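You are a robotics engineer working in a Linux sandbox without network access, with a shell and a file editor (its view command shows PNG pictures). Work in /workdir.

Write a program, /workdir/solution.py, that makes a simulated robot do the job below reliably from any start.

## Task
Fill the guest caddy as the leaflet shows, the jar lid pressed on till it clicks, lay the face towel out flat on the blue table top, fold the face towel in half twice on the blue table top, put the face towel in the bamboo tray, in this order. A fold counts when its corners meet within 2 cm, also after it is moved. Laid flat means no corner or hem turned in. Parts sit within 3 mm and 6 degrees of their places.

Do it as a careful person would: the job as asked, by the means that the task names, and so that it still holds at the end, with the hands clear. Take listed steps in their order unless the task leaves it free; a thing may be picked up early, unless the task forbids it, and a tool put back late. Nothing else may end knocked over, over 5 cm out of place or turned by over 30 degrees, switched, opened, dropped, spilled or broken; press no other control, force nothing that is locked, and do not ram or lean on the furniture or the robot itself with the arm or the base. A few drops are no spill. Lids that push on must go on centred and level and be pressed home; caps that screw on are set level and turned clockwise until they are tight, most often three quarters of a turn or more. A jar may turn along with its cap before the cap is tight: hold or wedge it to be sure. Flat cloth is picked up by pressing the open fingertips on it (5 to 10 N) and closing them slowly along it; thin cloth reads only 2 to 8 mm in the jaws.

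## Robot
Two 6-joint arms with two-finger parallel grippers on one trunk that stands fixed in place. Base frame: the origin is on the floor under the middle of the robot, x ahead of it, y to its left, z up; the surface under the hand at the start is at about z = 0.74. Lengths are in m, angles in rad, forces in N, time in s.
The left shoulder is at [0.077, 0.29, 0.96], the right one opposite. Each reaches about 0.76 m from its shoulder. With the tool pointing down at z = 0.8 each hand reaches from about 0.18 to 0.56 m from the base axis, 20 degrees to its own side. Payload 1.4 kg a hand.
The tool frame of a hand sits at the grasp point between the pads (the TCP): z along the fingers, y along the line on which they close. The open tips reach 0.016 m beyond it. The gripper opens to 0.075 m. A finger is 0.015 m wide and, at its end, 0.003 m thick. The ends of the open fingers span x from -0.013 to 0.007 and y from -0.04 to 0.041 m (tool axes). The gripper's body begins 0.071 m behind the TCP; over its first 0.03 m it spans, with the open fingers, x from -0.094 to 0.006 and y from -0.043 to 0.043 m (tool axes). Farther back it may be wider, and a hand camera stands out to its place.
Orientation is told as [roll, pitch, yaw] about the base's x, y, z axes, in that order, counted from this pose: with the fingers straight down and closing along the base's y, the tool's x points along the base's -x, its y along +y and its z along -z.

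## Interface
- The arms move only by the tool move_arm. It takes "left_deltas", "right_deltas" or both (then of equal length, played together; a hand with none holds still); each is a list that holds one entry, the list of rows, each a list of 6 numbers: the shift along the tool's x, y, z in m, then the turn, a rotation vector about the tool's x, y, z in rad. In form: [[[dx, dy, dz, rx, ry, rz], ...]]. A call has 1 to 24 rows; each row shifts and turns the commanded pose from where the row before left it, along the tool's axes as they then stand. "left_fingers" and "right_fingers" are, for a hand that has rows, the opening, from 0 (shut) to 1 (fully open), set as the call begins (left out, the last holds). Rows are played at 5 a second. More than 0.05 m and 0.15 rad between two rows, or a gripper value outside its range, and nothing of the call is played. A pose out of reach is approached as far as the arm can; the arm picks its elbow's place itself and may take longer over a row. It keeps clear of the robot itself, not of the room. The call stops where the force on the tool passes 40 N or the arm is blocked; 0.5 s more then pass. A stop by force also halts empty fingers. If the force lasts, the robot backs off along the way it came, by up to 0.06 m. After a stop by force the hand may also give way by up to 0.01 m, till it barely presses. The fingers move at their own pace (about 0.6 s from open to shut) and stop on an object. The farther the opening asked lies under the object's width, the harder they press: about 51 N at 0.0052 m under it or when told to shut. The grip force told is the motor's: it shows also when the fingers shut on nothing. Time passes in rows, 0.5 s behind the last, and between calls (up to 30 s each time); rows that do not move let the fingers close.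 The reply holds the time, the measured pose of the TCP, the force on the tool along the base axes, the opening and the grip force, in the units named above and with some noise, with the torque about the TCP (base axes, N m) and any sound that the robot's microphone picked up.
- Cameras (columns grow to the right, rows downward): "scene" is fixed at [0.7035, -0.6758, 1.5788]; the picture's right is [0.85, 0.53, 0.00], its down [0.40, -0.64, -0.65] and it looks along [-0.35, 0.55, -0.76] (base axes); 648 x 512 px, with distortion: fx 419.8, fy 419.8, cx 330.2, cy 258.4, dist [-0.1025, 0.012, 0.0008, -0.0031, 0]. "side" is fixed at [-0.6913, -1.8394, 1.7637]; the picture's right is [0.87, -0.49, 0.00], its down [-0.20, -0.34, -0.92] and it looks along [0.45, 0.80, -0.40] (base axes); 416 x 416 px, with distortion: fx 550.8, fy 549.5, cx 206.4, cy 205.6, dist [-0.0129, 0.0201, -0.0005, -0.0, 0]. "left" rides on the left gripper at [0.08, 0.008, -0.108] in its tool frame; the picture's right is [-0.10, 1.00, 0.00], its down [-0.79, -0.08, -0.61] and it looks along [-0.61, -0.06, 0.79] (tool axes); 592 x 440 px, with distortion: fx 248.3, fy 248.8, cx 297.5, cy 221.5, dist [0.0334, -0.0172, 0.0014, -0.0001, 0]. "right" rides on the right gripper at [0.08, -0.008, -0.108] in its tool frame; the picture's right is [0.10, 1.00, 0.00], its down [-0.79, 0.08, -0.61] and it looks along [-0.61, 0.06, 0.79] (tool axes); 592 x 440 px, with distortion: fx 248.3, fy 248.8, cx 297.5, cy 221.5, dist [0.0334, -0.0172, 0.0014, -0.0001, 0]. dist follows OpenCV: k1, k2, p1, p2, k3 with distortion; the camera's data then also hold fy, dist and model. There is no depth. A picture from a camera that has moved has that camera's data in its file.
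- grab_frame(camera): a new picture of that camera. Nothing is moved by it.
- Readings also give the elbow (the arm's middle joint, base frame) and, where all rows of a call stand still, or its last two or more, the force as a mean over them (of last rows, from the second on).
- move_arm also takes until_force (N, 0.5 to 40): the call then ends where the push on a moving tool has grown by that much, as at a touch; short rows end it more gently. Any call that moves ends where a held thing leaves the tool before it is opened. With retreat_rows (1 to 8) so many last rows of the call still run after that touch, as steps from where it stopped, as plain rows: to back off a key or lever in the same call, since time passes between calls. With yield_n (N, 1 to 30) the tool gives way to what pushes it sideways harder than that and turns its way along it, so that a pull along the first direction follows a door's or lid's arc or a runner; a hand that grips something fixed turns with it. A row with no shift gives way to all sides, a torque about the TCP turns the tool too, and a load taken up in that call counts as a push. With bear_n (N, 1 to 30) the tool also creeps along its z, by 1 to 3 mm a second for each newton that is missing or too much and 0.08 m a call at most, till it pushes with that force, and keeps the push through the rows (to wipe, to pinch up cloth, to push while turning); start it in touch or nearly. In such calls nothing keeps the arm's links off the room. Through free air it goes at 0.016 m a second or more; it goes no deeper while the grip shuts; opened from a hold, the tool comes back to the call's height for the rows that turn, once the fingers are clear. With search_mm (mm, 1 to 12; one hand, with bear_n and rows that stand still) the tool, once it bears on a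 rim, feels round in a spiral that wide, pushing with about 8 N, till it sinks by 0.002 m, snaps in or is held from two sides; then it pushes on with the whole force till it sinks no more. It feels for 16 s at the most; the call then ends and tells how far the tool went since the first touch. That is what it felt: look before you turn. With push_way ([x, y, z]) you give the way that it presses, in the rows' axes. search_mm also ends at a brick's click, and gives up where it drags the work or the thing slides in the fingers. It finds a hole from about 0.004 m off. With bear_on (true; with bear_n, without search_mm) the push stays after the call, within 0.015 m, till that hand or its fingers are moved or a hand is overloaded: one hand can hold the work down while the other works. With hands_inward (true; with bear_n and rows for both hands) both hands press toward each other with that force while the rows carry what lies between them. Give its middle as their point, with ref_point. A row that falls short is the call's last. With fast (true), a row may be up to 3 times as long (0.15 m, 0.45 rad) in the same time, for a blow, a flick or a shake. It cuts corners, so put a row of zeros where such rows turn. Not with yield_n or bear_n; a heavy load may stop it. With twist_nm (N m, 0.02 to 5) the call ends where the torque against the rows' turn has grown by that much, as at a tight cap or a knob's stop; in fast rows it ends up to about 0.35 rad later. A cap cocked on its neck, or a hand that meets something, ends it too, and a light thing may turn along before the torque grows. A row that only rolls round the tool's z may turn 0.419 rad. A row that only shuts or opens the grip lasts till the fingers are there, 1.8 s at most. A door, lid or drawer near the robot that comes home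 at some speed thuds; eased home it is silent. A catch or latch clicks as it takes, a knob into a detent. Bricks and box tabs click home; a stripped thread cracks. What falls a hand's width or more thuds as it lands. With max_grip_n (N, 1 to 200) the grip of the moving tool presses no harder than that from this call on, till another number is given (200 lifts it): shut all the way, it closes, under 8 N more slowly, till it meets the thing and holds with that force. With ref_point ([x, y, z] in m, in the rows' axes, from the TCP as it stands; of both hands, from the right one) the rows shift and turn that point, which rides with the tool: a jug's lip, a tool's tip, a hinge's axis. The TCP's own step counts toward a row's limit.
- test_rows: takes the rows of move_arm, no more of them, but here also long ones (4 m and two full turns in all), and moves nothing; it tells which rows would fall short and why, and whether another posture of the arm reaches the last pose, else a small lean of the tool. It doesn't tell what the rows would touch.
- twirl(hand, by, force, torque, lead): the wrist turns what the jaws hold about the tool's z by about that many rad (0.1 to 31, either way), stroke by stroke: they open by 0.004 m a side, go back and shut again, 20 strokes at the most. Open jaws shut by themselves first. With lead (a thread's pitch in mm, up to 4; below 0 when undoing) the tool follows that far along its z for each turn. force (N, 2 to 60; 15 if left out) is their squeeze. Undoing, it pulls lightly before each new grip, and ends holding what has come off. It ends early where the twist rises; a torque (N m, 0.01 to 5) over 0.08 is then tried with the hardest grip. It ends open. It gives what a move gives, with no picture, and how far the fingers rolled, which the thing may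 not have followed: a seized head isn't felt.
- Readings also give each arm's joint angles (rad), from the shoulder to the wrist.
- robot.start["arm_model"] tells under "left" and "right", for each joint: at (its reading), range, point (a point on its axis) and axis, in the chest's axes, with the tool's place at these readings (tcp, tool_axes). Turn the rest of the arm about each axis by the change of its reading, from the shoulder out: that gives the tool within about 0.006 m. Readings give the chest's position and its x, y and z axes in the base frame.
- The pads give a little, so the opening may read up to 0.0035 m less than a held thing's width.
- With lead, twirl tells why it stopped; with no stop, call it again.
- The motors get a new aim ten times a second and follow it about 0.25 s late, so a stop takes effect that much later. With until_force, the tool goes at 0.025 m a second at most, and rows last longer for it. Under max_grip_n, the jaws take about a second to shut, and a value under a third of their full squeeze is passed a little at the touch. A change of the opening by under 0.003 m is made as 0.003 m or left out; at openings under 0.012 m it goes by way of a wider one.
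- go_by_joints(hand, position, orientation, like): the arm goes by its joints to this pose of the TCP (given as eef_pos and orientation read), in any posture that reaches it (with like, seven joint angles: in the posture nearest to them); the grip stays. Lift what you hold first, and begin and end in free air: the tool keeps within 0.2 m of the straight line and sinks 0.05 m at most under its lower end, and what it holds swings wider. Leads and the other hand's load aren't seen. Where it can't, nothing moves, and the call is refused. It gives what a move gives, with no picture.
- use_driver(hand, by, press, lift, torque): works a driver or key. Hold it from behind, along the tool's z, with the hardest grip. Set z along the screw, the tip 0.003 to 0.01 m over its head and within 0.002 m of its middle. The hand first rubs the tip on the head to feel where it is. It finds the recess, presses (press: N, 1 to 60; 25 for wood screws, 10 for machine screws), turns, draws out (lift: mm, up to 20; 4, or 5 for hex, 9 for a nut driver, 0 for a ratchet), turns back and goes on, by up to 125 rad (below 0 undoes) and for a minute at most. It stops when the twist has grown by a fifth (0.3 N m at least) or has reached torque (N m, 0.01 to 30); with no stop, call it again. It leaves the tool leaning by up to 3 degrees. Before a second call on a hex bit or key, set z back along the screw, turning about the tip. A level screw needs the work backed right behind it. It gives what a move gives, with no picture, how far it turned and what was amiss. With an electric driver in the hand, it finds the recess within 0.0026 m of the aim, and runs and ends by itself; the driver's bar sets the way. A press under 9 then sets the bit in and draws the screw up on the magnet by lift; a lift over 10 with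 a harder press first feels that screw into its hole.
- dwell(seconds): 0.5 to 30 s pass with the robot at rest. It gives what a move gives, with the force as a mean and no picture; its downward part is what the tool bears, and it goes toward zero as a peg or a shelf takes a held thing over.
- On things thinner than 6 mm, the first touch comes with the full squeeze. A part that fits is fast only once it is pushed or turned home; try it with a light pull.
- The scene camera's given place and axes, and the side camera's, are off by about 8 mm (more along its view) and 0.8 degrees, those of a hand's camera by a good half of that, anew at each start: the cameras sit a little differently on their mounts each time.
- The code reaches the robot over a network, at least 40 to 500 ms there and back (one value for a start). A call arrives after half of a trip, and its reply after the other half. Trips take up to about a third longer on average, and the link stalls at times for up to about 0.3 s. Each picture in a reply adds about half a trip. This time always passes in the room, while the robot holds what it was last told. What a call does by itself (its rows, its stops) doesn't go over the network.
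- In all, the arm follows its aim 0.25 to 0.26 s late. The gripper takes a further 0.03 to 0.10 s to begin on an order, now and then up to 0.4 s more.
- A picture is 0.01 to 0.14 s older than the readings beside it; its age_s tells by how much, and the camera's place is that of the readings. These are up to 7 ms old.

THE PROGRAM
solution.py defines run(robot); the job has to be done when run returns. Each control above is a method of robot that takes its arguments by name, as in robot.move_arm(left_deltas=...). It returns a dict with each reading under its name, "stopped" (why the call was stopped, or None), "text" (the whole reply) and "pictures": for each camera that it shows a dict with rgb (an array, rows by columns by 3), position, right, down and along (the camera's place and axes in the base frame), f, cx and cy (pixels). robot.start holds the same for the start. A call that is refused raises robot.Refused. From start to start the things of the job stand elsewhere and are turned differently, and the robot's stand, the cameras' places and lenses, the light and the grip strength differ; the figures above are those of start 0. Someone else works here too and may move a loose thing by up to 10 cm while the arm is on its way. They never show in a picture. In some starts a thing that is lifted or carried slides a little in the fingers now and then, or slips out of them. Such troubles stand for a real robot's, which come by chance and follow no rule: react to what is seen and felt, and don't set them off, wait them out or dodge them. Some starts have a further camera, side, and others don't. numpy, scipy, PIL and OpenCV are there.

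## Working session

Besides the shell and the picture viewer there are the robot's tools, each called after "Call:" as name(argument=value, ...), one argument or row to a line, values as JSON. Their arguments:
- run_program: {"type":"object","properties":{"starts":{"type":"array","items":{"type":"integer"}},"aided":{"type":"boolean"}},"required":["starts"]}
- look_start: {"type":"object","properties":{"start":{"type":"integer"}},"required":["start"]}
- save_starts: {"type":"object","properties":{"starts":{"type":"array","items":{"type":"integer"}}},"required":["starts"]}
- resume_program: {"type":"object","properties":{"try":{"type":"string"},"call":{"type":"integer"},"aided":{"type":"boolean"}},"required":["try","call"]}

Start 0 reads:
time_s: 0.0
left_eef_pos: [0.3028, 0.139, 0.9618]
left_orientation: [-0.012, 0.0, -0.002]
left_wrist_force: [-0.8, 0.0, 0.7]
left_moment: [0.0, -0.03, -0.02]
left_opening: 0.075
left_finger_force: 0.1
left_joint angles: [0.506, 0.213, 0.0, 1.662, 1.262, 1.56, 0.504]
left_elbow: [0.1261, 0.263, 1.218]
right_eef_pos: [0.306, -0.1284, 0.9618]
right_orientation: [0.008, 0.007, -0.001]
right_wrist_force: [-0.2, 0.0, -0.6]
right_moment: [0.0, -0.02, 0.01]
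right_opening: 0.075
right_finger_force: 0.0
right_joint angles: [0.529, 0.251, 0.0, 1.616, 1.278, 1.56, 0.529]
right_elbow: [0.1341, -0.2571, 1.2158]
chest position: [-0.0001, 0.0, 0.9599]
chest axes: [[1.0, 0.0, 0.0], [0.0, 1.0, 0.0], [0.0, 0.0, 1.0]]
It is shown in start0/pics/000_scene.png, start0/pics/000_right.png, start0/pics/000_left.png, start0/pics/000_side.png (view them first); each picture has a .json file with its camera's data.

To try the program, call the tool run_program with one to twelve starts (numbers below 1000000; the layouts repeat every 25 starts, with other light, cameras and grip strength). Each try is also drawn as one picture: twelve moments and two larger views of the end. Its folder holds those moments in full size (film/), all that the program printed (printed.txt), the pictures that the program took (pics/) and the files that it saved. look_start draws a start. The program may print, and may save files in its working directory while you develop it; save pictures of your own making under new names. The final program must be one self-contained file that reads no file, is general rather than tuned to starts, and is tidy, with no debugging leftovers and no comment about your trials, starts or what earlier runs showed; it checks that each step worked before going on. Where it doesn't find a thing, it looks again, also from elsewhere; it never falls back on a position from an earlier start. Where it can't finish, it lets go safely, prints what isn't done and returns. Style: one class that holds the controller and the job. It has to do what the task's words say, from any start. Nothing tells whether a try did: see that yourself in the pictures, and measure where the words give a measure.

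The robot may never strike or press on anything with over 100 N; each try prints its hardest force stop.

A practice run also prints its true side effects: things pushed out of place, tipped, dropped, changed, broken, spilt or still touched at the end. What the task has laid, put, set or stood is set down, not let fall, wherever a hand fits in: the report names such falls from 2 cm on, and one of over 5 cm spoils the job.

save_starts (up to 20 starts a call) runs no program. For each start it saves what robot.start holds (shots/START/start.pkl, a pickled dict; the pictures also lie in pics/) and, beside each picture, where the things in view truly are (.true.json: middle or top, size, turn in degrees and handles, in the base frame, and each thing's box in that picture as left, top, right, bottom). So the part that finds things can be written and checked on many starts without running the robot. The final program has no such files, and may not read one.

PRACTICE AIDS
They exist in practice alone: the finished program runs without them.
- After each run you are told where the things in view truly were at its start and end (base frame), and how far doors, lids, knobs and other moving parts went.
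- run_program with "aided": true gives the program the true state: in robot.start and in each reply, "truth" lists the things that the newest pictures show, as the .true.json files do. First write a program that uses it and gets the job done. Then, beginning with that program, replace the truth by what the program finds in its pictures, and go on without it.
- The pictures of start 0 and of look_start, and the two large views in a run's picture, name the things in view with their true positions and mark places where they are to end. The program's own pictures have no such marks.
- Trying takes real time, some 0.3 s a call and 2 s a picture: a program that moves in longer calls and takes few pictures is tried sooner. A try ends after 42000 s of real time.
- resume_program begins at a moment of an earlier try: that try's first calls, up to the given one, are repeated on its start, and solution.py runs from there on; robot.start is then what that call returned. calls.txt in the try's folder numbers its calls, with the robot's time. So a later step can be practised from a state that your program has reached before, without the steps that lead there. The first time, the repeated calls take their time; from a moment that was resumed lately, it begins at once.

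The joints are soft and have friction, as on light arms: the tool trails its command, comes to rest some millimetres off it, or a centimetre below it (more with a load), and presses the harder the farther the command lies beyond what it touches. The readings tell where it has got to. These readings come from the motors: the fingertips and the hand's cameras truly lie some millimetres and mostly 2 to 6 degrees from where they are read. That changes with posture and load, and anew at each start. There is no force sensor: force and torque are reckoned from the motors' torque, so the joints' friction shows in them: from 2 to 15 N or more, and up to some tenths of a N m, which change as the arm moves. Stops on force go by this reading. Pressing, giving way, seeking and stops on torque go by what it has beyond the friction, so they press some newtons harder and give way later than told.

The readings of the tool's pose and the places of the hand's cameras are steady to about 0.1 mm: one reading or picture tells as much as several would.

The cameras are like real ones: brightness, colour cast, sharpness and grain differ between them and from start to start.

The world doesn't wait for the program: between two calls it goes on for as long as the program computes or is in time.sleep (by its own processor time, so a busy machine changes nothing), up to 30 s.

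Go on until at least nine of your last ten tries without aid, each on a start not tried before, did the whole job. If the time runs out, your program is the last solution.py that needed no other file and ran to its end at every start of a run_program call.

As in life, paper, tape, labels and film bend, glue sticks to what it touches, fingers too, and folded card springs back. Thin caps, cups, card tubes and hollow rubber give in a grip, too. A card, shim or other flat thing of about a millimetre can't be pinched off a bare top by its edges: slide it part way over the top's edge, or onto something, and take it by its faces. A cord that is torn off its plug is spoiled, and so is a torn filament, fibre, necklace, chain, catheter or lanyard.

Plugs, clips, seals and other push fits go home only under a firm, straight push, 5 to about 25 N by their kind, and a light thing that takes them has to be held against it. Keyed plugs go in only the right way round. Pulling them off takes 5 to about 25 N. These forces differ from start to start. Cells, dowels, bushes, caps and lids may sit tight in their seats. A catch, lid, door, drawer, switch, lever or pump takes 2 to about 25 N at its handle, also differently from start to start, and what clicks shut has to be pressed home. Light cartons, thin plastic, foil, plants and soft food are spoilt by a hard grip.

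```bash
cd /workdir; ls -laR . | head -60; nproc; python3 --version; cat start0/pics/*.json | head -200
```

```text
.:
total 16
drwxr-xr-x  4 agent agent 4096 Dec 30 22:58 .
drwxr-xr-x 22 root  root  4096 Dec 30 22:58 ..
drwxr-xr-x  2 agent agent 4096 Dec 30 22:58 pics
drwxr-xr-x  3 agent agent 4096 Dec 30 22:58 start0

./pics:
total 8
drwxr-xr-x 2 agent agent 4096 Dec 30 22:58 .
drwxr-xr-x 4 agent agent 4096 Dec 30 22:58 ..

./start0:
total 12
drwxr-xr-x 3 agent agent 4096 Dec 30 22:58 .
drwxr-xr-x 4 agent agent 4096 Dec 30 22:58 ..
drwxr-xr-x 2 agent agent 4096 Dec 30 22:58 pics

./start0/pics:
total 1420
drwxr-xr-x 2 agent agent   4096 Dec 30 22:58 .
drwxr-xr-x 3 agent agent   4096 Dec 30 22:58 ..
-rw-r--r-- 1 agent agent    276 Jan  1  1970 000_left.json
-rw-r--r-- 1 agent agent 325288 Jan  1  1970 000_left.png
-rw-r--r-- 1 agent agent    276 Jan  1  1970 000_right.json
-rw-r--r-- 1 agent agent 339083 Jan  1  1970 000_right.png
-rw-r--r-- 1 agent agent    275 Jan  1  1970 000_scene.json
-rw-r--r-- 1 agent agent 483478 Jan  1  1970 000_scene.png
-rw-r--r-- 1 agent agent    277 Jan  1  1970 000_side.json
-rw-r--r-- 1 agent agent 270930 Jan  1  1970 000_side.png
2
Python 3.13.15
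{"position": [0.2226, 0.1482, 1.0701], "right": [0.0986, 0.995, -0.0136], "down": [0.7871, -0.0696, 0.6129], "along": [0.6089, -0.0711, -0.79], "f": 248.3, "cx": 297.5, "cy": 221.5, "fy": 248.8, "dist": [0.0334, -0.0172, 0.0014, -0.0001, 0], "model": "radial", "age_s": 0.023}{"position": [0.2263, -0.138, 1.0696], "right": [-0.0996, 0.995, 0.0073], "down": [0.7914, 0.0747, 0.6067], "along": [0.6031, 0.0662, -0.7949], "f": 248.3, "cx": 297.5, "cy": 221.5, "fy": 248.8, "dist": [0.0334, -0.0172, 0.0014, -0.0001, 0], "model": "radial", "age_s": 0.043}{"position": [0.7035, -0.6758, 1.5788], "right": [0.8492, 0.5281, 0.0], "down": [0.3997, -0.6428, -0.6535], "along": [-0.3451, 0.5549, -0.757], "f": 419.8, "cx": 330.2, "cy": 258.4, "fy": 419.8, "dist": [-0.1025, 0.012, 0.0008, -0.0031, 0], "model": "radial", "age_s": 0.028}{"position": [-0.6913, -1.8394, 1.7637], "right": [0.8699, -0.4932, 0.0], "down": [-0.1955, -0.3448, -0.9181], "along": [0.4528, 0.7987, -0.3964], "f": 550.8, "cx": 206.4, "cy": 205.6, "fy": 549.5, "dist": [-0.0129, 0.0201, -0.0005, -0.0, 0], "model": "radial", "age_s": 0.027}
```

View /workdir/start0/pics/000_scene.png

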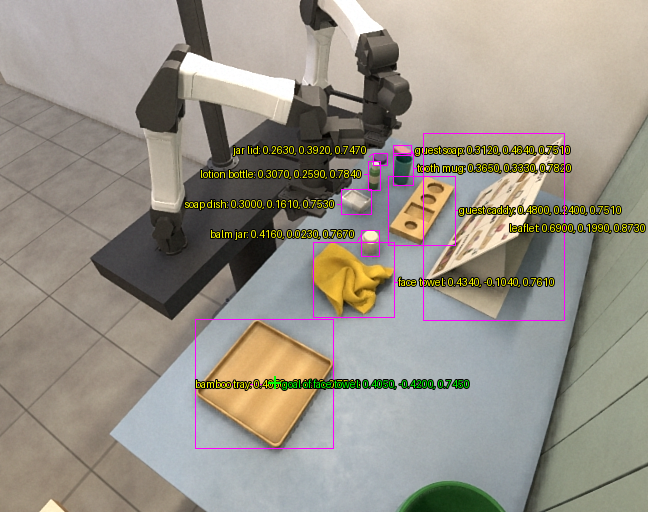

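View /workdir/start0/pics/000_right.png

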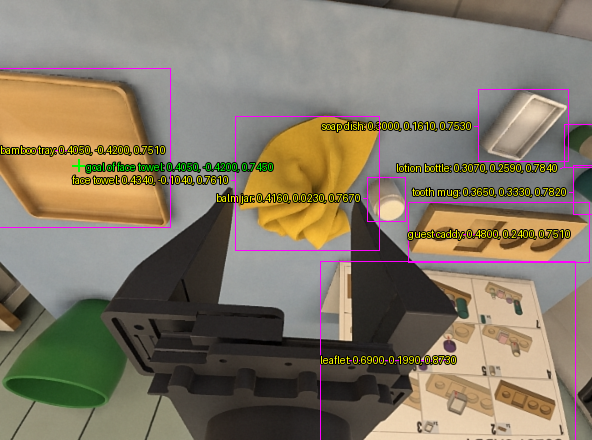

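View /workdir/start0/pics/000_left.png

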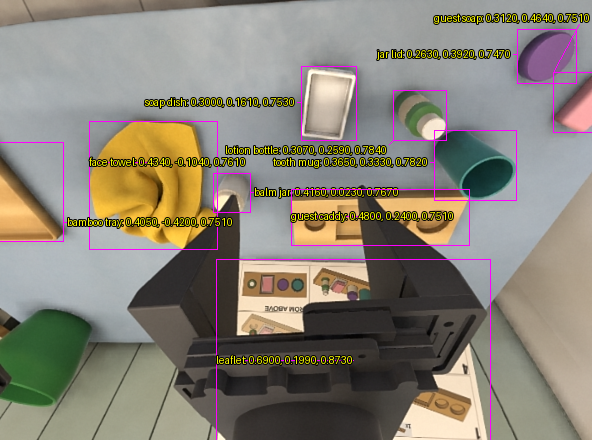

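View /workdir/start0/pics/000_side.png

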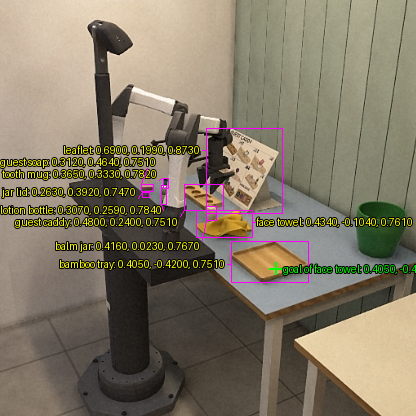

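Call:
save_starts(
  starts=[0,1,2,3,4,5,6,7,8,9,10,11,12,13,14,15,16,17,18,19],
)

```text
shots/0: start.pkl, pics/000_scene.true.json, pics/000_right.true.json, pics/000_left.true.json, pics/000_side.true.json
shots/1: start.pkl, pics/000_scene.true.json, pics/000_right.true.json, pics/000_left.true.json, pics/000_side.true.json
shots/2: start.pkl, pics/000_scene.true.json, pics/000_right.true.json, pics/000_left.true.json, pics/000_side.true.json
shots/3: start.pkl, pics/000_scene.true.json, pics/000_right.true.json, pics/000_left.true.json, pics/000_side.true.json
shots/4: start.pkl, pics/000_scene.true.json, pics/000_right.true.json, pics/000_left.true.json, pics/000_side.true.json
shots/5: start.pkl, pics/000_scene.true.json, pics/000_right.true.json, pics/000_left.true.json, pics/000_side.true.json
shots/6: start.pkl, pics/000_scene.true.json, pics/000_right.true.json, pics/000_left.true.json, pics/000_side.true.json
shots/7: start.pkl, pics/000_scene.true.json, pics/000_right.true.json, pics/000_left.true.json, pics/000_side.true.json
shots/8: start.pkl, pics/000_scene.true.json, pics/000_right.true.json, pics/000_left.true.json, pics/000_side.true.json
shots/9: start.pkl, pics/000_scene.true.json, pics/000_right.true.json, pics/000_left.true.json, pics/000_side.true.json
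shots/10: start.pkl, pics/000_scene.true.json, pics/000_right.true.json, pics/000_left.true.json, pics/000_side.true.json
shots/11: start.pkl, pics/000_scene.true.json, pics/000_right.true.json, pics/000_left.true.json, pics/000_side.true.json
shots/12: start.pkl, pics/000_scene.true.json, pics/000_right.true.json, pics/000_left.true.json, pics/000_side.true.json
shots/13: start.pkl, pics/000_scene.true.json, pics/000_right.true.json, pics/000_left.true.json, pics/000_side.true.json
shots/14: start.pkl, pics/000_scene.true.json, pics/000_right.true.json, pics/000_left.true.json, pics/000_side.true.json
shots/15: start.pkl, pics/000_scene.true.json, pics/000_right.true.json, pics/000_left.true.json, pics/000_side.true.json
shots/16: start.pkl, pics/000_scene.true.json, pics/000_right.true.json, pics/000_left.true.json, pics/000_side.true.json
shots/17: start.pkl, pics/000_scene.true.json, pics/000_right.true.json, pics/000_left.true.json, pics/000_side.true.json
shots/18: start.pkl, pics/000_scene.true.json, pics/000_right.true.json, pics/000_left.true.json, pics/000_side.true.json
shots/19: start.pkl, pics/000_scene.true.json, pics/000_right.true.json, pics/000_left.true.json, pics/000_side.true.json
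```

Call:
save_starts(
  starts=[20,21,22,23,24,25,26,27,28,29,30,31,32,33,34,35,36,37,38,39],
)

```text
shots/20: start.pkl, pics/000_scene.true.json, pics/000_right.true.json, pics/000_left.true.json, pics/000_side.true.json
shots/21: start.pkl, pics/000_scene.true.json, pics/000_right.true.json, pics/000_left.true.json, pics/000_side.true.json
shots/22: start.pkl, pics/000_scene.true.json, pics/000_right.true.json, pics/000_left.true.json, pics/000_side.true.json
shots/23: start.pkl, pics/000_scene.true.json, pics/000_right.true.json, pics/000_left.true.json, pics/000_side.true.json
shots/24: start.pkl, pics/000_scene.true.json, pics/000_right.true.json, pics/000_left.true.json, pics/000_side.true.json
shots/25: start.pkl, pics/000_scene.true.json, pics/000_right.true.json, pics/000_left.true.json, pics/000_side.true.json
shots/26: start.pkl, pics/000_scene.true.json, pics/000_right.true.json, pics/000_left.true.json, pics/000_side.true.json
shots/27: start.pkl, pics/000_scene.true.json, pics/000_right.true.json, pics/000_left.true.json, pics/000_side.true.json
shots/28: start.pkl, pics/000_scene.true.json, pics/000_right.true.json, pics/000_left.true.json, pics/000_side.true.json
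shots/29: start.pkl, pics/000_scene.true.json, pics/000_right.true.json, pics/000_left.true.json, pics/000_side.true.json
shots/30: start.pkl, pics/000_scene.true.json, pics/000_right.true.json, pics/000_left.true.json, pics/000_side.true.json
shots/31: start.pkl, pics/000_scene.true.json, pics/000_right.true.json, pics/000_left.true.json, pics/000_side.true.json
shots/32: start.pkl, pics/000_scene.true.json, pics/000_right.true.json, pics/000_left.true.json, pics/000_side.true.json
shots/33: start.pkl, pics/000_scene.true.json, pics/000_right.true.json, pics/000_left.true.json, pics/000_side.true.json
shots/34: start.pkl, pics/000_scene.true.json, pics/000_right.true.json, pics/000_left.true.json, pics/000_side.true.json
shots/35: start.pkl, pics/000_scene.true.json, pics/000_right.true.json, pics/000_left.true.json, pics/000_side.true.json
shots/36: start.pkl, pics/000_scene.true.json, pics/000_right.true.json, pics/000_left.true.json, pics/000_side.true.json
shots/37: start.pkl, pics/000_scene.true.json, pics/000_right.true.json, pics/000_left.true.json, pics/000_side.true.json
shots/38: start.pkl, pics/000_scene.true.json, pics/000_right.true.json, pics/000_left.true.json, pics/000_side.true.json
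shots/39: start.pkl, pics/000_scene.true.json, pics/000_right.true.json, pics/000_left.true.json, pics/000_side.true.json
```

```bash
cd /workdir; ls -la shots/0 shots/0/pics; cat shots/0/pics/000_scene.true.json; python3 -c "
import pickle
d=pickle.load(open('shots/0/start.pkl','rb'))
for k,v in d.items():
    if k=='pictures':
        for c,p in v.items(): print(c,{a:(b if a!='rgb' else b.shape) for a,b in p.items()})
    else: print(k,v)
"; pip list 2>/dev/null; free -g
```

```text
shots/0:
total 3024
drwxr-xr-x  3 agent agent    4096 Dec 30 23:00 .
drwxr-xr-x 42 agent agent    4096 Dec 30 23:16 ..
drwxr-xr-x  2 agent agent    4096 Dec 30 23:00 pics
-rw-r--r--  1 agent agent 3082852 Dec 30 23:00 start.pkl

shots/0/pics:
total 1436
drwxr-xr-x 2 agent agent   4096 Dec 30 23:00 .
drwxr-xr-x 3 agent agent   4096 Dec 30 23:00 ..
-rw-r--r-- 1 agent agent    276 Jan  1  1970 000_left.json
-rw-r--r-- 1 agent agent 321255 Jan  1  1970 000_left.png
-rw-r--r-- 1 agent agent   2065 Jan  1  1970 000_left.true.json
-rw-r--r-- 1 agent agent    276 Jan  1  1970 000_right.json
-rw-r--r-- 1 agent agent 339339 Jan  1  1970 000_right.png
-rw-r--r-- 1 agent agent   2012 Jan  1  1970 000_right.true.json
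-rw-r--r-- 1 agent agent    275 Jan  1  1970 000_scene.json
-rw-r--r-- 1 agent agent 488684 Jan  1  1970 000_scene.png
-rw-r--r-- 1 agent agent   2072 Jan  1  1970 000_scene.true.json
-rw-r--r-- 1 agent agent    277 Jan  1  1970 000_side.json
-rw-r--r-- 1 agent agent 270706 Jan  1  1970 000_side.png
-rw-r--r-- 1 agent agent   2043 Jan  1  1970 000_side.true.json
{"time_s": 0.0, "things": [{"name": "tooth mug", "centre": [0.365, 0.333, 0.782], "size": [0.054, 0.054, 0.085], "yaw": 165.0, "tilt": 0, "foot_top_z": [0.74, 0.825], "box": [393, 153, 413, 185]}, {"name": "balm jar", "centre": [0.416, 0.023, 0.767], "size": [0.044, 0.043, 0.054], "yaw": 94.0, "tilt": 0, "foot_top_z": [0.74, 0.795], "box": [361, 230, 379, 256]}, {"name": "soap dish", "centre": [0.3, 0.161, 0.753], "size": [0.052, 0.072, 0.026], "yaw": 81.0, "tilt": 0, "foot_top_z": [0.74, 0.766], "box": [341, 189, 371, 214]}, {"name": "lotion bottle", "centre": [0.307, 0.259, 0.784], "size": [0.032, 0.031, 0.089], "yaw": -132.0, "tilt": 0, "foot_top_z": [0.74, 0.829], "box": [368, 161, 380, 190]}, {"name": "guest soap", "centre": [0.312, 0.464, 0.751], "size": [0.037, 0.056, 0.022], "yaw": 69.0, "tilt": 0, "foot_top_z": [0.74, 0.762], "box": [393, 145, 411, 155]}, {"name": "jar lid", "centre": [0.263, 0.392, 0.747], "size": [0.046, 0.046, 0.015], "yaw": -100.0, "tilt": 0, "foot_top_z": [0.74, 0.755], "box": [373, 153, 387, 165]}, {"name": "face towel", "centre": [0.434, -0.104, 0.761], "corners": [[0.321, -0.012, 0.748], [0.348, -0.15, 0.749], [0.5, -0.166, 0.743], [0.502, -0.007, 0.743]], "top_z": 0.798, "own_corners": [[0.502, -0.007, 0.743], [0.468, -0.152, 0.743], [0.454, -0.204, 0.745], [0.321, -0.012, 0.748]], "lies_open": 0.33, "box": [313, 242, 394, 317]}, {"name": "blue table top", "top": [0.58, -0.07, 0.74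], "size": [1.2, 0.73], "yaw": -90.0}, {"name": "bamboo tray", "top": [0.405, -0.42, 0.745], "size": [0.2, 0.2], "yaw": -90.0}, {"name": "guest caddy", "centre": [0.48, 0.24, 0.751], "size": [0.26, 0.096, 0.022], "yaw": -90.0, "tilt": 0, "foot_top_z": [0.74, 0.762], "box": [388, 176, 455, 245]}, {"name": "bamboo tray", "centre": [0.405, -0.42, 0.751], "size": [0.21, 0.21, 0.022], "yaw": -90.0, "tilt": 0, "foot_top_z": [0.74, 0.762], "box": [195, 319, 333, 448]}, {"name": "leaflet", "centre": [0.69, 0.199, 0.873], "size": [0.42, 0.193, 0.265], "yaw": -93.0, "tilt": 0, "foot_top_z": [0.74, 1.005], "box": [423, 133, 564, 320]}]}stopped None
text time_s: 0.0
left_eef_pos: [0.3028, 0.139, 0.9618]
left_orientation: [-0.012, 0.0, -0.002]
left_wrist_force: [-0.8, 0.0, 0.7]
left_moment: [0.0, -0.03, -0.02]
left_opening: 0.075
left_finger_force: 0.1
left_joint angles: [0.506, 0.213, 0.0, 1.662, 1.262, 1.56, 0.504]
left_elbow: [0.1261, 0.263, 1.218]
right_eef_pos: [0.306, -0.1284, 0.9618]
right_orientation: [0.008, 0.007, -0.001]
right_wrist_force: [-0.2, 0.0, -0.6]
right_moment: [0.0, -0.02, 0.01]
right_opening: 0.075
right_finger_force: 0.0
right_joint angles: [0.529, 0.251, 0.0, 1.616, 1.278, 1.56, 0.529]
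right_elbow: [0.1341, -0.2571, 1.2158]
chest position: [-0.0001, 0.0, 0.9599]
chest axes: [[1.0, 0.0, 0.0], [0.0, 1.0, 0.0], [0.0, 0.0, 1.0]]
time_s 0.0
left_eef_pos [0.3028, 0.139, 0.9618]
left_orientation [-0.012, 0.0, -0.002]
left_wrist_force [-0.8, 0.0, 0.7]
left_moment [0.0, -0.03, -0.02]
left_opening 0.075
left_finger_force 0.1
left_joint angles [0.506, 0.213, 0.0, 1.662, 1.262, 1.56, 0.504]
left_elbow [0.1261, 0.263, 1.218]
right_eef_pos [0.306, -0.1284, 0.9618]
right_orientation [0.008, 0.007, -0.001]
right_wrist_force [-0.2, 0.0, -0.6]
right_moment [0.0, -0.02, 0.01]
right_opening 0.075
right_finger_force 0.0
right_joint angles [0.529, 0.251, 0.0, 1.616, 1.278, 1.56, 0.529]
right_elbow [0.1341, -0.2571, 1.2158]
chest position [-0.0001, 0.0, 0.9599]
chest axes [[1.0, 0.0, 0.0], [0.0, 1.0, 0.0], [0.0, 0.0, 1.0]]
scene {'position': array([ 0.7035, -0.6758,  1.5788]), 'right': array([0.8492, 0.5281, 0.    ]), 'down': array([ 0.3997, -0.6428, -0.6535]), 'along': array([-0.3451,  0.5549, -0.757 ]), 'f': 419.8, 'cx': 330.2, 'cy': 258.4, 'fy': 419.8, 'dist': array([-0.1025,  0.012 ,  0.0008, -0.0031,  0.    ]), 'model': 'radial', 'age_s': 0.028, 'rgb': (512, 648, 3)}
right {'position': array([ 0.2263, -0.138 ,  1.0696]), 'right': array([-0.0996,  0.995 ,  0.0073]), 'down': array([0.7914, 0.0747, 0.6067]), 'along': array([ 0.6031,  0.0662, -0.7949]), 'f': 248.3, 'cx': 297.5, 'cy': 221.5, 'fy': 248.8, 'dist': array([ 0.0334, -0.0172,  0.0014, -0.0001,  0.    ]), 'model': 'radial', 'age_s': 0.043, 'rgb': (440, 592, 3)}
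left {'position': array([0.2226, 0.1482, 1.0701]), 'right': array([ 0.0986,  0.995 , -0.0136]), 'down': array([ 0.7871, -0.0696,  0.6129]), 'along': array([ 0.6089, -0.0711, -0.79  ]), 'f': 248.3, 'cx': 297.5, 'cy': 221.5, 'fy': 248.8, 'dist': array([ 0.0334, -0.0172,  0.0014, -0.0001,  0.    ]), 'model': 'radial', 'age_s': 0.023, 'rgb': (440, 592, 3)}
side {'position': array([-0.6913, -1.8394,  1.7637]), 'right': array([ 0.8699, -0.4932,  0.    ]), 'down': array([-0.1955, -0.3448, -0.9181]), 'along': array([ 0.4528,  0.7987, -0.3964]), 'f': 550.8, 'cx': 206.4, 'cy': 205.6, 'fy': 549.5, 'dist': array([-0.0129,  0.0201, -0.0005, -0.    ,  0.    ]), 'model': 'radial', 'age_s': 0.027, 'rgb': (416, 416, 3)}
arm_model {'left': {'at': [0.50615, 0.21345, 0.0, 1.66086, 1.26135, 1.55945, 0.50405], 'range': [[-2.58309, 3.01942], [-1.53589, 2.05949], [0.0, 0.0], [0.03491, 3.05433], [-1.53589, 1.53589], [0.03491, 3.10669], [-2.05949, 2.05949]], 'point': [[0.06, 0.3, -0.0409], [0.0775, 0.2903, 0.0], [0.0775, 0.2903, 0.0], [0.1264, 0.2632, 0.258], [0.3466, 0.1411, 0.242], [0.3815, 0.1218, 0.1682], [0.347, 0.1405, 0.1327]], 'axis': [[0.0, 0.0, -1.0], [0.4848, 0.8746, 0.0], [0.0, 0.0, 0.0], [0.4848, 0.8746, 0.0], [0.4848, 0.8746, 0.0], [0.8746, -0.4848, 0.0059], [0.0003, 0.0128, 0.9999]], 'slides': [False, False, False, False, False, False, False], 'tcp': [0.3029, 0.1389, 0.0017], 'tool_axes': [[-1.0, 0.0022, 0.0003], [0.0022, 0.9999, -0.0128], [-0.0003, -0.0128, -0.9999]]}, 'right': {'at': [0.52936, 0.2515, 0.0, 1.6153, 1.27706, 1.55998, 0.52866], 'range': [[-2.58309, 3.01942], [-1.53589, 2.05949], [0.0, 0.0], [0.03491, 3.05433], [-1.53589, 1.53589], [0.03491, 3.10669], [-2.05949, 2.05949]], 'point': [[0.06, -0.3, -0.0409], [0.0772, -0.2899, 0.0], [0.0772, -0.2899, 0.0], [0.1339, -0.2567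, 0.2557], [0.3513, -0.1295, 0.2416], [0.3853, -0.1097, 0.1675], [0.3509, -0.1293, 0.1323]], 'axis': [[0.0, 0.0, 1.0], [-0.505, 0.8631, 0.0], [0.0, 0.0, 0.0], [-0.505, 0.8631, 0.0], [-0.505, 0.8631, 0.0], [-0.8631, -0.505, 0.0023], [-0.0074, 0.0081, -0.9999]], 'slides': [False, False, False, False, False, False, False], 'tcp': [0.3059, -0.1283, 0.0017], 'tool_axes': [[-1.0, -0.0008, 0.0074], [-0.0007, 1.0, 0.0081], [-0.0074, 0.0081, -0.9999]]}}
               total        used        free      shared  buff/cache   available
Mem:               3           0           3           0           0           3
Swap:              0           0           0
```

```bash
cd /workdir; python3 -c "
import cv2, scipy, numpy, PIL; print(cv2.__version__, scipy.__version__, numpy.__version__, PIL.__version__)
import importlib
for m in ['matplotlib','sklearn','torch','mujoco','numba','skimage']:
    try: importlib.import_module(m); print(m,'ok')
    except Exception as e: print(m,'no')
"
mkdir -p dev view
cat > dev/montage.py <<'E'
import cv2,sys,numpy as np
def montage(files,cols,out,scale=1.0,crop=None,labels=None):
    ims=[]
    for i,f in enumerate(files):
        im=cv2.imread(f) if isinstance(f,str) else f.copy()
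        if crop: im=im[crop[1]:crop[3],crop[0]:crop[2]]
        im=cv2.resize(im,None,fx=scale,fy=scale,interpolation=cv2.INTER_AREA if scale<1 else cv2.INTER_CUBIC)
        lab=labels[i] if labels else (f if isinstance(f,str) else '')
        cv2.putText(im,str(lab)[-40:],(4,14),cv2.FONT_HERSHEY_SIMPLEX,0.5,(0,0,255),1,cv2.LINE_AA)
        ims.append(im)
    h=max(i.shape[0] for i in ims); w=max(i.shape[1] for i in ims)
    rows=(len(ims)+cols-1)//cols
    M=np.zeros((rows*h,cols*w,3),np.uint8)
    for k,im in enumerate(ims):
        M[k//cols*h:k//cols*h+im.shape[0],k%cols*w:k%cols*w+im.shape[1]]=im
    cv2.imwrite(out,M)
if __name__=='__main__':
    montage(sys.argv[4:],int(sys.argv[2]),sys.argv[1],float(sys.argv[3]))
E
python3 dev/montage.py view/a.png 3 1 shots/{0..8}/pics/000_scene.png
python3 dev/montage.py view/b.png 3 1 shots/{9..17}/pics/000_scene.png
python3 - <<'E'
import json
for s in range(40):
    d=json.load(open(f'shots/{s}/pics/000_scene.true.json'))
    T={}
    for c in ['scene','left','right','side']:
        try: d=json.load(open(f'shots/{s}/pics/000_{c}.true.json'))
        except: continue
        for t in d['things']:
            if 'centre' in t: T[t['name']]=t
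            elif t['name'].startswith('blue'): T[t['name']]=t
    print(s,' | '.join(f"{n[:9]} {t.get('centre',t.get('top'))[:2]} {t.get('yaw','')}" for n,t in sorted(T.items())))
E
```

```text
4.12.0 1.16.1 2.3.5 12.3.0
matplotlib no
sklearn no
torch no
mujoco ok
numba no
skimage no
0 balm jar [0.416, 0.023] 94.0 | bamboo tr [0.405, -0.42] -90.0 | blue tabl [0.58, -0.07] -90.0 | face towe [0.434, -0.104]  | guest cad [0.48, 0.24] -90.0 | guest soa [0.312, 0.464] 69.0 | jar lid [0.263, 0.392] -100.0 | leaflet [0.69, 0.199] -93.0 | lotion bo [0.307, 0.259] -132.0 | soap dish [0.3, 0.161] 81.0 | tooth mug [0.365, 0.333] 165.0
1 balm jar [0.301, 0.327] -106.0 | bamboo tr [0.455, -0.47] -90.0 | blue tabl [0.63, -0.12] -90.0 | face towe [0.511, -0.2]  | guest cad [0.53, 0.19] -90.0 | guest soa [0.39, 0.394] -112.0 | jar lid [0.341, 0.194] -49.0 | lotion bo [0.445, 0.168] -90.0 | soap dish [0.385, 0.088] -152.0 | tooth mug [0.414, 0.314] -97.0
2 balm jar [0.349, 0.382] -72.0 | bamboo tr [0.455, -0.37] -90.0 | blue tabl [0.63, -0.02] -90.0 | face towe [0.47, -0.12]  | guest cad [0.53, 0.29] -90.0 | guest soa [0.346, 0.171] 63.0 | jar lid [0.356, 0.457] -54.0 | lotion bo [0.488, 0.018] -7.0 | soap dish [0.384, 0.295] 149.0 | tooth mug [0.492, 0.484] -43.0
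3 balm jar [0.324, 0.348] 14.0 | bamboo tr [0.355, -0.32] -90.0 | blue tabl [0.53, 0.03] -90.0 | face towe [0.388, 0.011]  | guest cad [0.43, 0.34] -90.0 | guest soa [0.23, 0.29] 10.0 | jar lid [0.292, 0.515] 51.0 | leaflet [0.617, 0.28] -95.0 | lotion bo [0.242, 0.086] -118.0 | soap dish [0.31, 0.159] -7.0 | tooth mug [0.283, 0.421] 94.0
4 balm jar [0.291, 0.512] 6.0 | bamboo tr [0.405, -0.32] -90.0 | blue tabl [0.58, 0.03] -90.0 | face towe [0.434, -0.043]  | guest cad [0.48, 0.34] -90.0 | guest soa [0.292, 0.38] 144.0 | jar lid [0.277, 0.073] -48.0 | leaflet [0.664, 0.311] -88.0 | lotion bo [0.353, 0.168] -121.0 | soap dish [0.352, 0.281] -96.0 | tooth mug [0.366, 0.548] -108.0
5 balm jar [0.437, 0.261] 117.0 | bamboo tr [0.505, -0.37] -90.0 | blue tabl [0.68, -0.02] -90.0 | face towe [0.608, -0.051]  | guest soa [0.595, 0.512] 34.0 | jar lid [0.36, 0.222] -13.0 | lotion bo [0.424, 0.136] 97.0 | soap dish [0.465, 0.056] 84.0 | tooth mug [0.503, 0.474] 108.0
6 balm jar [0.328, 0.45] 18.0 | bamboo tr [0.405, -0.32] -90.0 | blue tabl [0.58, 0.03] -90.0 | face towe [0.525, -0.006]  | guest cad [0.48, 0.34] -90.0 | guest soa [0.258, 0.562] 3.0 | jar lid [0.385, 0.342] -173.0 | lotion bo [0.255, 0.212] -48.0 | soap dish [0.294, 0.345] 9.0 | tooth mug [0.426, 0.554] 162.0
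7 balm jar [0.385, 0.21] -111.0 | blue tabl [0.58, -0.17] -90.0 | face towe [0.444, -0.266]  | guest cad [0.48, 0.14] -90.0 | guest soa [0.266, 0.241] -28.0 | jar lid [0.286, 0.332] 150.0 | lotion bo [0.39, 0.053] 155.0 | soap dish [0.301, 0.107] -19.0 | tooth mug [0.402, 0.377] 29.0
8 balm jar [0.366, 0.142] -85.0 | bamboo tr [0.405, -0.47] -90.0 | blue tabl [0.58, -0.12] -90.0 | face towe [0.443, -0.217]  | guest cad [0.48, 0.19] -90.0 | guest soa [0.322, 0.253] 109.0 | jar lid [0.318, 0.026] -27.0 | lotion bo [0.256, 0.377] -104.0 | soap dish [0.414, -0.032] -45.0 | tooth mug [0.374, 0.372] 176.0
9 balm jar [0.281, 0.387] -77.0 | bamboo tr [0.405, -0.37] -90.0 | blue tabl [0.58, -0.02] -90.0 | face towe [0.541, -0.078]  | guest cad [0.48, 0.29] -90.0 | guest soa [0.344, 0.243] 46.0 | jar lid [0.382, 0.41] -50.0 | lotion bo [0.371, 0.318] 155.0 | soap dish [0.347, 0.092] -51.0 | tooth mug [0.336, 0.505] 138.0
10 balm jar [0.309, 0.036] 106.0 | bamboo tr [0.405, -0.37] -90.0 | blue tabl [0.58, -0.02] -90.0 | face towe [0.447, -0.08]  | guest cad [0.48, 0.29] -90.0 | guest soa [0.377, 0.513] 104.0 | jar lid [0.276, 0.298] -11.0 | leaflet [0.679, 0.33] -94.0 | lotion bo [0.34, 0.215] 20.0 | soap dish [0.317, 0.124] -166.0 | tooth mug [0.355, 0.37] 178.0
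11 balm jar [0.434, 0.377] 23.0 | blue tabl [0.63, -0.07] -90.0 | face towe [0.531, -0.16]  | guest cad [0.53, 0.24] -90.0 | guest soa [0.519, 0.465] 25.0 | jar lid [0.335, 0.092] -141.0 | lotion bo [0.387, 0.161] -80.0 | soap dish [0.426, 0.045] -141.0 | tooth mug [0.328, 0.249] 179.0
12 balm jar [0.351, 0.466] 78.0 | bamboo tr [0.405, -0.32] -90.0 | blue tabl [0.58, 0.03] -90.0 | face towe [0.514, -0.058]  | guest cad [0.48, 0.34] -90.0 | guest soa [0.258, 0.302] -134.0 | jar lid [0.4, 0.546] -27.0 | lotion bo [0.352, 0.252] -18.0 | soap dish [0.39, 0.111] -121.0 | tooth mug [0.352, 0.337] 45.0
13 balm jar [0.423, 0.213] 89.0 | bamboo tr [0.455, -0.42] -90.0 | blue tabl [0.63, -0.07] -90.0 | face towe [0.496, -0.106]  | guest cad [0.53, 0.24] -90.0 | guest soa [0.356, 0.103] -124.0 | jar lid [0.433, 0.373] -72.0 | leaflet [0.721, 0.12] -90.0 | lotion bo [0.351, 0.266] -51.0 | soap dish [0.433, 0.011] 79.0 | tooth mug [0.324, 0.387] 64.0
14 balm jar [0.424, 0.162] -160.0 | bamboo tr [0.455, -0.52] -90.0 | blue tabl [0.63, -0.17] -90.0 | face towe [0.551, -0.247]  | guest cad [0.53, 0.14] -90.0 | guest soa [0.427, 0.244] -62.0 | jar lid [0.303, 0.202] -13.0 | lotion bo [0.392, -0.122] -141.0 | soap dish [0.408, 0.074] -96.0 | tooth mug [0.526, 0.366] -93.0
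15 balm jar [0.325, 0.409] -77.0 | bamboo tr [0.355, -0.32] -90.0 | blue tabl [0.53, 0.03] -90.0 | face towe [0.419, 0.001]  | guest cad [0.43, 0.34] -90.0 | guest soa [0.224, 0.524] -160.0 | jar lid [0.39, 0.57] -75.0 | leaflet [0.688, 0.348] -107.0 | lotion bo [0.22, 0.306] -90.0 | soap dish [0.297, 0.264] -113.0 | tooth mug [0.229, 0.432] -3.0
16 balm jar [0.235, 0.172] 152.0 | bamboo tr [0.355, -0.32] -90.0 | blue tabl [0.53, 0.03] -90.0 | face towe [0.409, -0.005]  | guest cad [0.43, 0.34] -90.0 | guest soa [0.268, 0.34] 14.0 | jar lid [0.31, 0.135] -90.0 | leaflet [0.671, 0.217] -90.0 | lotion bo [0.28, 0.429] -88.0 | soap dish [0.32, 0.223] -179.0 | tooth mug [0.485, 0.54] 150.0
17 balm jar [0.219, 0.012] 111.0 | bamboo tr [0.355, -0.42] -90.0 | blue tabl [0.53, -0.07] -90.0 | face towe [0.491, -0.131]  | guest cad [0.43, 0.24] -90.0 | guest soa [0.273, 0.158] -150.0 | jar lid [0.206, 0.251] 155.0 | leaflet [0.617, 0.293] -96.0 | lotion bo [0.276, 0.306] 39.0 | soap dish [0.4, 0.019] 29.0 | tooth mug [0.318, 0.429] 77.0
18 balm jar [0.302, 0.181] 73.0 | bamboo tr [0.355, -0.47] -90.0 | blue tabl [0.53, -0.12] -90.0 | face towe [0.497, -0.147]  | guest cad [0.43, 0.19] -90.0 | guest soa [0.193, 0.207] 4.0 | jar lid [0.263, 0.327] -3.0 | leaflet [0.689, 0.23] -82.0 | lotion bo [0.365, -0.004] -22.0 | soap dish [0.267, -0.04] -130.0 | tooth mug [0.337, 0.38] -12.0
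19 balm jar [0.497, -0.1] -79.0 | bamboo tr [0.505, -0.52] -90.0 | blue tabl [0.68, -0.17] -90.0 | face towe [0.562, -0.273]  | guest cad [0.58, 0.14] -90.0 | guest soa [0.36, 0.19] 4.0 | jar lid [0.371, 0.323] 70.0 | lotion bo [0.432, -0.077] 73.0 | soap dish [0.46, 0.018] -122.0 | tooth mug [0.393, 0.108] -100.0
20 balm jar [0.297, 0.269] -46.0 | bamboo tr [0.355, -0.37] -90.0 | blue tabl [0.53, -0.02] -90.0 | face towe [0.35, -0.113]  | guest cad [0.43, 0.29] -90.0 | guest soa [0.235, 0.339] 100.0 | jar lid [0.274, 0.459] -105.0 | lotion bo [0.303, 0.159] -59.0 | soap dish [0.277, 0.061] 148.0 | tooth mug [0.396, 0.48] 78.0
21 balm jar [0.339, 0.154] 143.0 | bamboo tr [0.455, -0.32] -90.0 | face towe [0.568, -0.045]  | guest cad [0.53, 0.34] -90.0 | guest soa [0.421, 0.358] 25.0 | jar lid [0.389, 0.559] 138.0 | lotion bo [0.411, 0.192] 170.0 | soap dish [0.304, 0.44] -97.0 | tooth mug [0.511, 0.531] 90.0
22 balm jar [0.465, 0.228] -82.0 | bamboo tr [0.505, -0.47] -90.0 | blue tabl [0.68, -0.12] -90.0 | face towe [0.512, -0.163]  | guest soa [0.451, 0.303] -56.0 | jar lid [0.359, 0.295] 161.0 | lotion bo [0.409, -0.054] -62.0 | soap dish [0.382, 0.166] -118.0 | tooth mug [0.509, 0.397] -149.0
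23 balm jar [0.207, 0.099] 23.0 | bamboo tr [0.355, -0.47] -90.0 | blue tabl [0.53, -0.12] -90.0 | face towe [0.404, -0.139]  | guest cad [0.43, 0.19] -90.0 | guest soa [0.31, 0.192] 73.0 | jar lid [0.282, 0.04] -13.0 | leaflet [0.657, 0.205] -75.0 | lotion bo [0.281, 0.302] -114.0 | soap dish [0.405, -0.006] -135.0 | tooth mug [0.376, 0.398] -104.0
24 balm jar [0.434, -0.021] 84.0 | blue tabl [0.68, -0.12] -90.0 | face towe [0.57, -0.198]  | guest soa [0.43, 0.415] 65.0 | jar lid [0.456, 0.208] -148.0 | lotion bo [0.368, -0.064] -61.0 | soap dish [0.46, 0.108] -26.0 | tooth mug [0.432, 0.334] -23.0
25 balm jar [0.416, 0.023] 94.0 | blue tabl [0.58, -0.07] -90.0 | face towe [0.434, -0.104]  | guest cad [0.48, 0.24] -90.0 | guest soa [0.311, 0.464] 69.0 | jar lid [0.263, 0.393] -100.0 | leaflet [0.69, 0.199] -92.0 | lotion bo [0.306, 0.26] -132.0 | soap dish [0.3, 0.161] 81.0 | tooth mug [0.365, 0.333] 165.0
26 balm jar [0.301, 0.327] -106.0 | bamboo tr [0.455, -0.47] -90.0 | blue tabl [0.63, -0.12] -90.0 | face towe [0.511, -0.2]  | guest cad [0.53, 0.19] -90.0 | guest soa [0.39, 0.394] -112.0 | jar lid [0.341, 0.194] -49.0 | lotion bo [0.445, 0.168] -90.0 | soap dish [0.385, 0.088] -152.0 | tooth mug [0.414, 0.314] -97.0
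27 balm jar [0.349, 0.382] -73.0 | bamboo tr [0.455, -0.37] -90.0 | blue tabl [0.63, -0.02] -90.0 | face towe [0.47, -0.12]  | guest cad [0.53, 0.29] -90.0 | guest soa [0.346, 0.171] 63.0 | jar lid [0.356, 0.457] -54.0 | lotion bo [0.488, 0.018] -7.0 | soap dish [0.384, 0.295] 149.0 | tooth mug [0.492, 0.484] -43.0
28 balm jar [0.324, 0.348] 14.0 | bamboo tr [0.355, -0.32] -90.0 | blue tabl [0.53, 0.03] -90.0 | face towe [0.388, 0.011]  | guest cad [0.43, 0.34] -90.0 | guest soa [0.23, 0.29] 10.0 | jar lid [0.292, 0.515] 51.0 | leaflet [0.617, 0.28] -95.0 | lotion bo [0.242, 0.086] -118.0 | soap dish [0.31, 0.159] -7.0 | tooth mug [0.283, 0.421] 94.0
29 balm jar [0.291, 0.512] 6.0 | bamboo tr [0.405, -0.32] -90.0 | blue tabl [0.58, 0.03] -90.0 | face towe [0.434, -0.043]  | guest cad [0.48, 0.34] -90.0 | guest soa [0.292, 0.38] 144.0 | jar lid [0.277, 0.073] -48.0 | lotion bo [0.353, 0.168] -121.0 | soap dish [0.352, 0.281] -96.0 | tooth mug [0.366, 0.548] -108.0
30 balm jar [0.437, 0.261] 117.0 | bamboo tr [0.505, -0.37] -90.0 | blue tabl [0.68, -0.02] -90.0 | face towe [0.608, -0.051]  | guest cad [0.58, 0.29] -90.0 | guest soa [0.595, 0.512] 34.0 | jar lid [0.36, 0.222] -13.0 | lotion bo [0.424, 0.136] 97.0 | soap dish [0.465, 0.056] 84.0 | tooth mug [0.503, 0.474] 108.0
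31 balm jar [0.328, 0.45] 18.0 | bamboo tr [0.405, -0.32] -90.0 | blue tabl [0.58, 0.03] -90.0 | face towe [0.525, -0.006]  | guest cad [0.48, 0.34] -90.0 | guest soa [0.258, 0.562] 3.0 | jar lid [0.385, 0.342] -173.0 | leaflet [0.671, 0.308] -93.0 | lotion bo [0.255, 0.212] -48.0 | soap dish [0.294, 0.345] 9.0 | tooth mug [0.426, 0.554] 162.0
32 balm jar [0.385, 0.21] -111.0 | bamboo tr [0.405, -0.52] -90.0 | blue tabl [0.58, -0.17] -90.0 | face towe [0.444, -0.266]  | guest cad [0.48, 0.14] -90.0 | guest soa [0.266, 0.241] -28.0 | jar lid [0.286, 0.332] 150.0 | lotion bo [0.39, 0.053] 155.0 | soap dish [0.301, 0.107] -19.0 | tooth mug [0.402, 0.377] 29.0
33 balm jar [0.366, 0.142] -85.0 | bamboo tr [0.405, -0.47] -90.0 | blue tabl [0.58, -0.12] -90.0 | face towe [0.443, -0.217]  | guest cad [0.48, 0.19] -90.0 | guest soa [0.322, 0.253] 109.0 | jar lid [0.318, 0.026] -27.0 | lotion bo [0.256, 0.377] -104.0 | soap dish [0.414, -0.032] -45.0 | tooth mug [0.374, 0.372] 176.0
34 balm jar [0.281, 0.387] -77.0 | bamboo tr [0.405, -0.37] -90.0 | blue tabl [0.58, -0.02] -90.0 | face towe [0.541, -0.078]  | guest cad [0.48, 0.29] -90.0 | guest soa [0.344, 0.243] 46.0 | jar lid [0.382, 0.41] -50.0 | lotion bo [0.371, 0.318] 155.0 | soap dish [0.347, 0.092] -51.0 | tooth mug [0.336, 0.505] 138.0
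35 balm jar [0.309, 0.036] 106.0 | bamboo tr [0.405, -0.37] -90.0 | blue tabl [0.58, -0.02] -90.0 | face towe [0.447, -0.08]  | guest cad [0.48, 0.29] -90.0 | guest soa [0.377, 0.513] 104.0 | jar lid [0.277, 0.298] -11.0 | leaflet [0.679, 0.33] -94.0 | lotion bo [0.34, 0.215] 20.0 | soap dish [0.317, 0.123] -166.0 | tooth mug [0.355, 0.37] 178.0
36 balm jar [0.434, 0.377] 23.0 | bamboo tr [0.455, -0.42] -90.0 | blue tabl [0.63, -0.07] -90.0 | face towe [0.531, -0.16]  | guest cad [0.53, 0.24] -90.0 | guest soa [0.519, 0.465] 25.0 | jar lid [0.335, 0.092] -141.0 | lotion bo [0.387, 0.161] -80.0 | soap dish [0.426, 0.045] -141.0 | tooth mug [0.328, 0.249] 179.0
37 balm jar [0.351, 0.466] 78.0 | bamboo tr [0.405, -0.32] -90.0 | blue tabl [0.58, 0.03] -90.0 | face towe [0.514, -0.058]  | guest cad [0.48, 0.34] -90.0 | guest soa [0.258, 0.302] -134.0 | jar lid [0.4, 0.546] -27.0 | lotion bo [0.352, 0.252] -18.0 | soap dish [0.39, 0.111] -121.0 | tooth mug [0.352, 0.337] 45.0
38 balm jar [0.422, 0.213] 89.0 | bamboo tr [0.455, -0.42] -90.0 | blue tabl [0.63, -0.07] -90.0 | face towe [0.496, -0.106]  | guest cad [0.53, 0.24] -90.0 | guest soa [0.356, 0.103] -124.0 | jar lid [0.433, 0.374] -72.0 | lotion bo [0.351, 0.266] -51.0 | soap dish [0.433, 0.011] 79.0 | tooth mug [0.324, 0.387] 64.0
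39 balm jar [0.424, 0.162] -160.0 | blue tabl [0.63, -0.17] -90.0 | face towe [0.551, -0.247]  | guest cad [0.53, 0.14] -90.0 | guest soa [0.427, 0.244] -62.0 | jar lid [0.303, 0.202] -13.0 | lotion bo [0.392, -0.122] -141.0 | soap dish [0.408, 0.074] -96.0 | tooth mug [0.526, 0.366] -93.0
```

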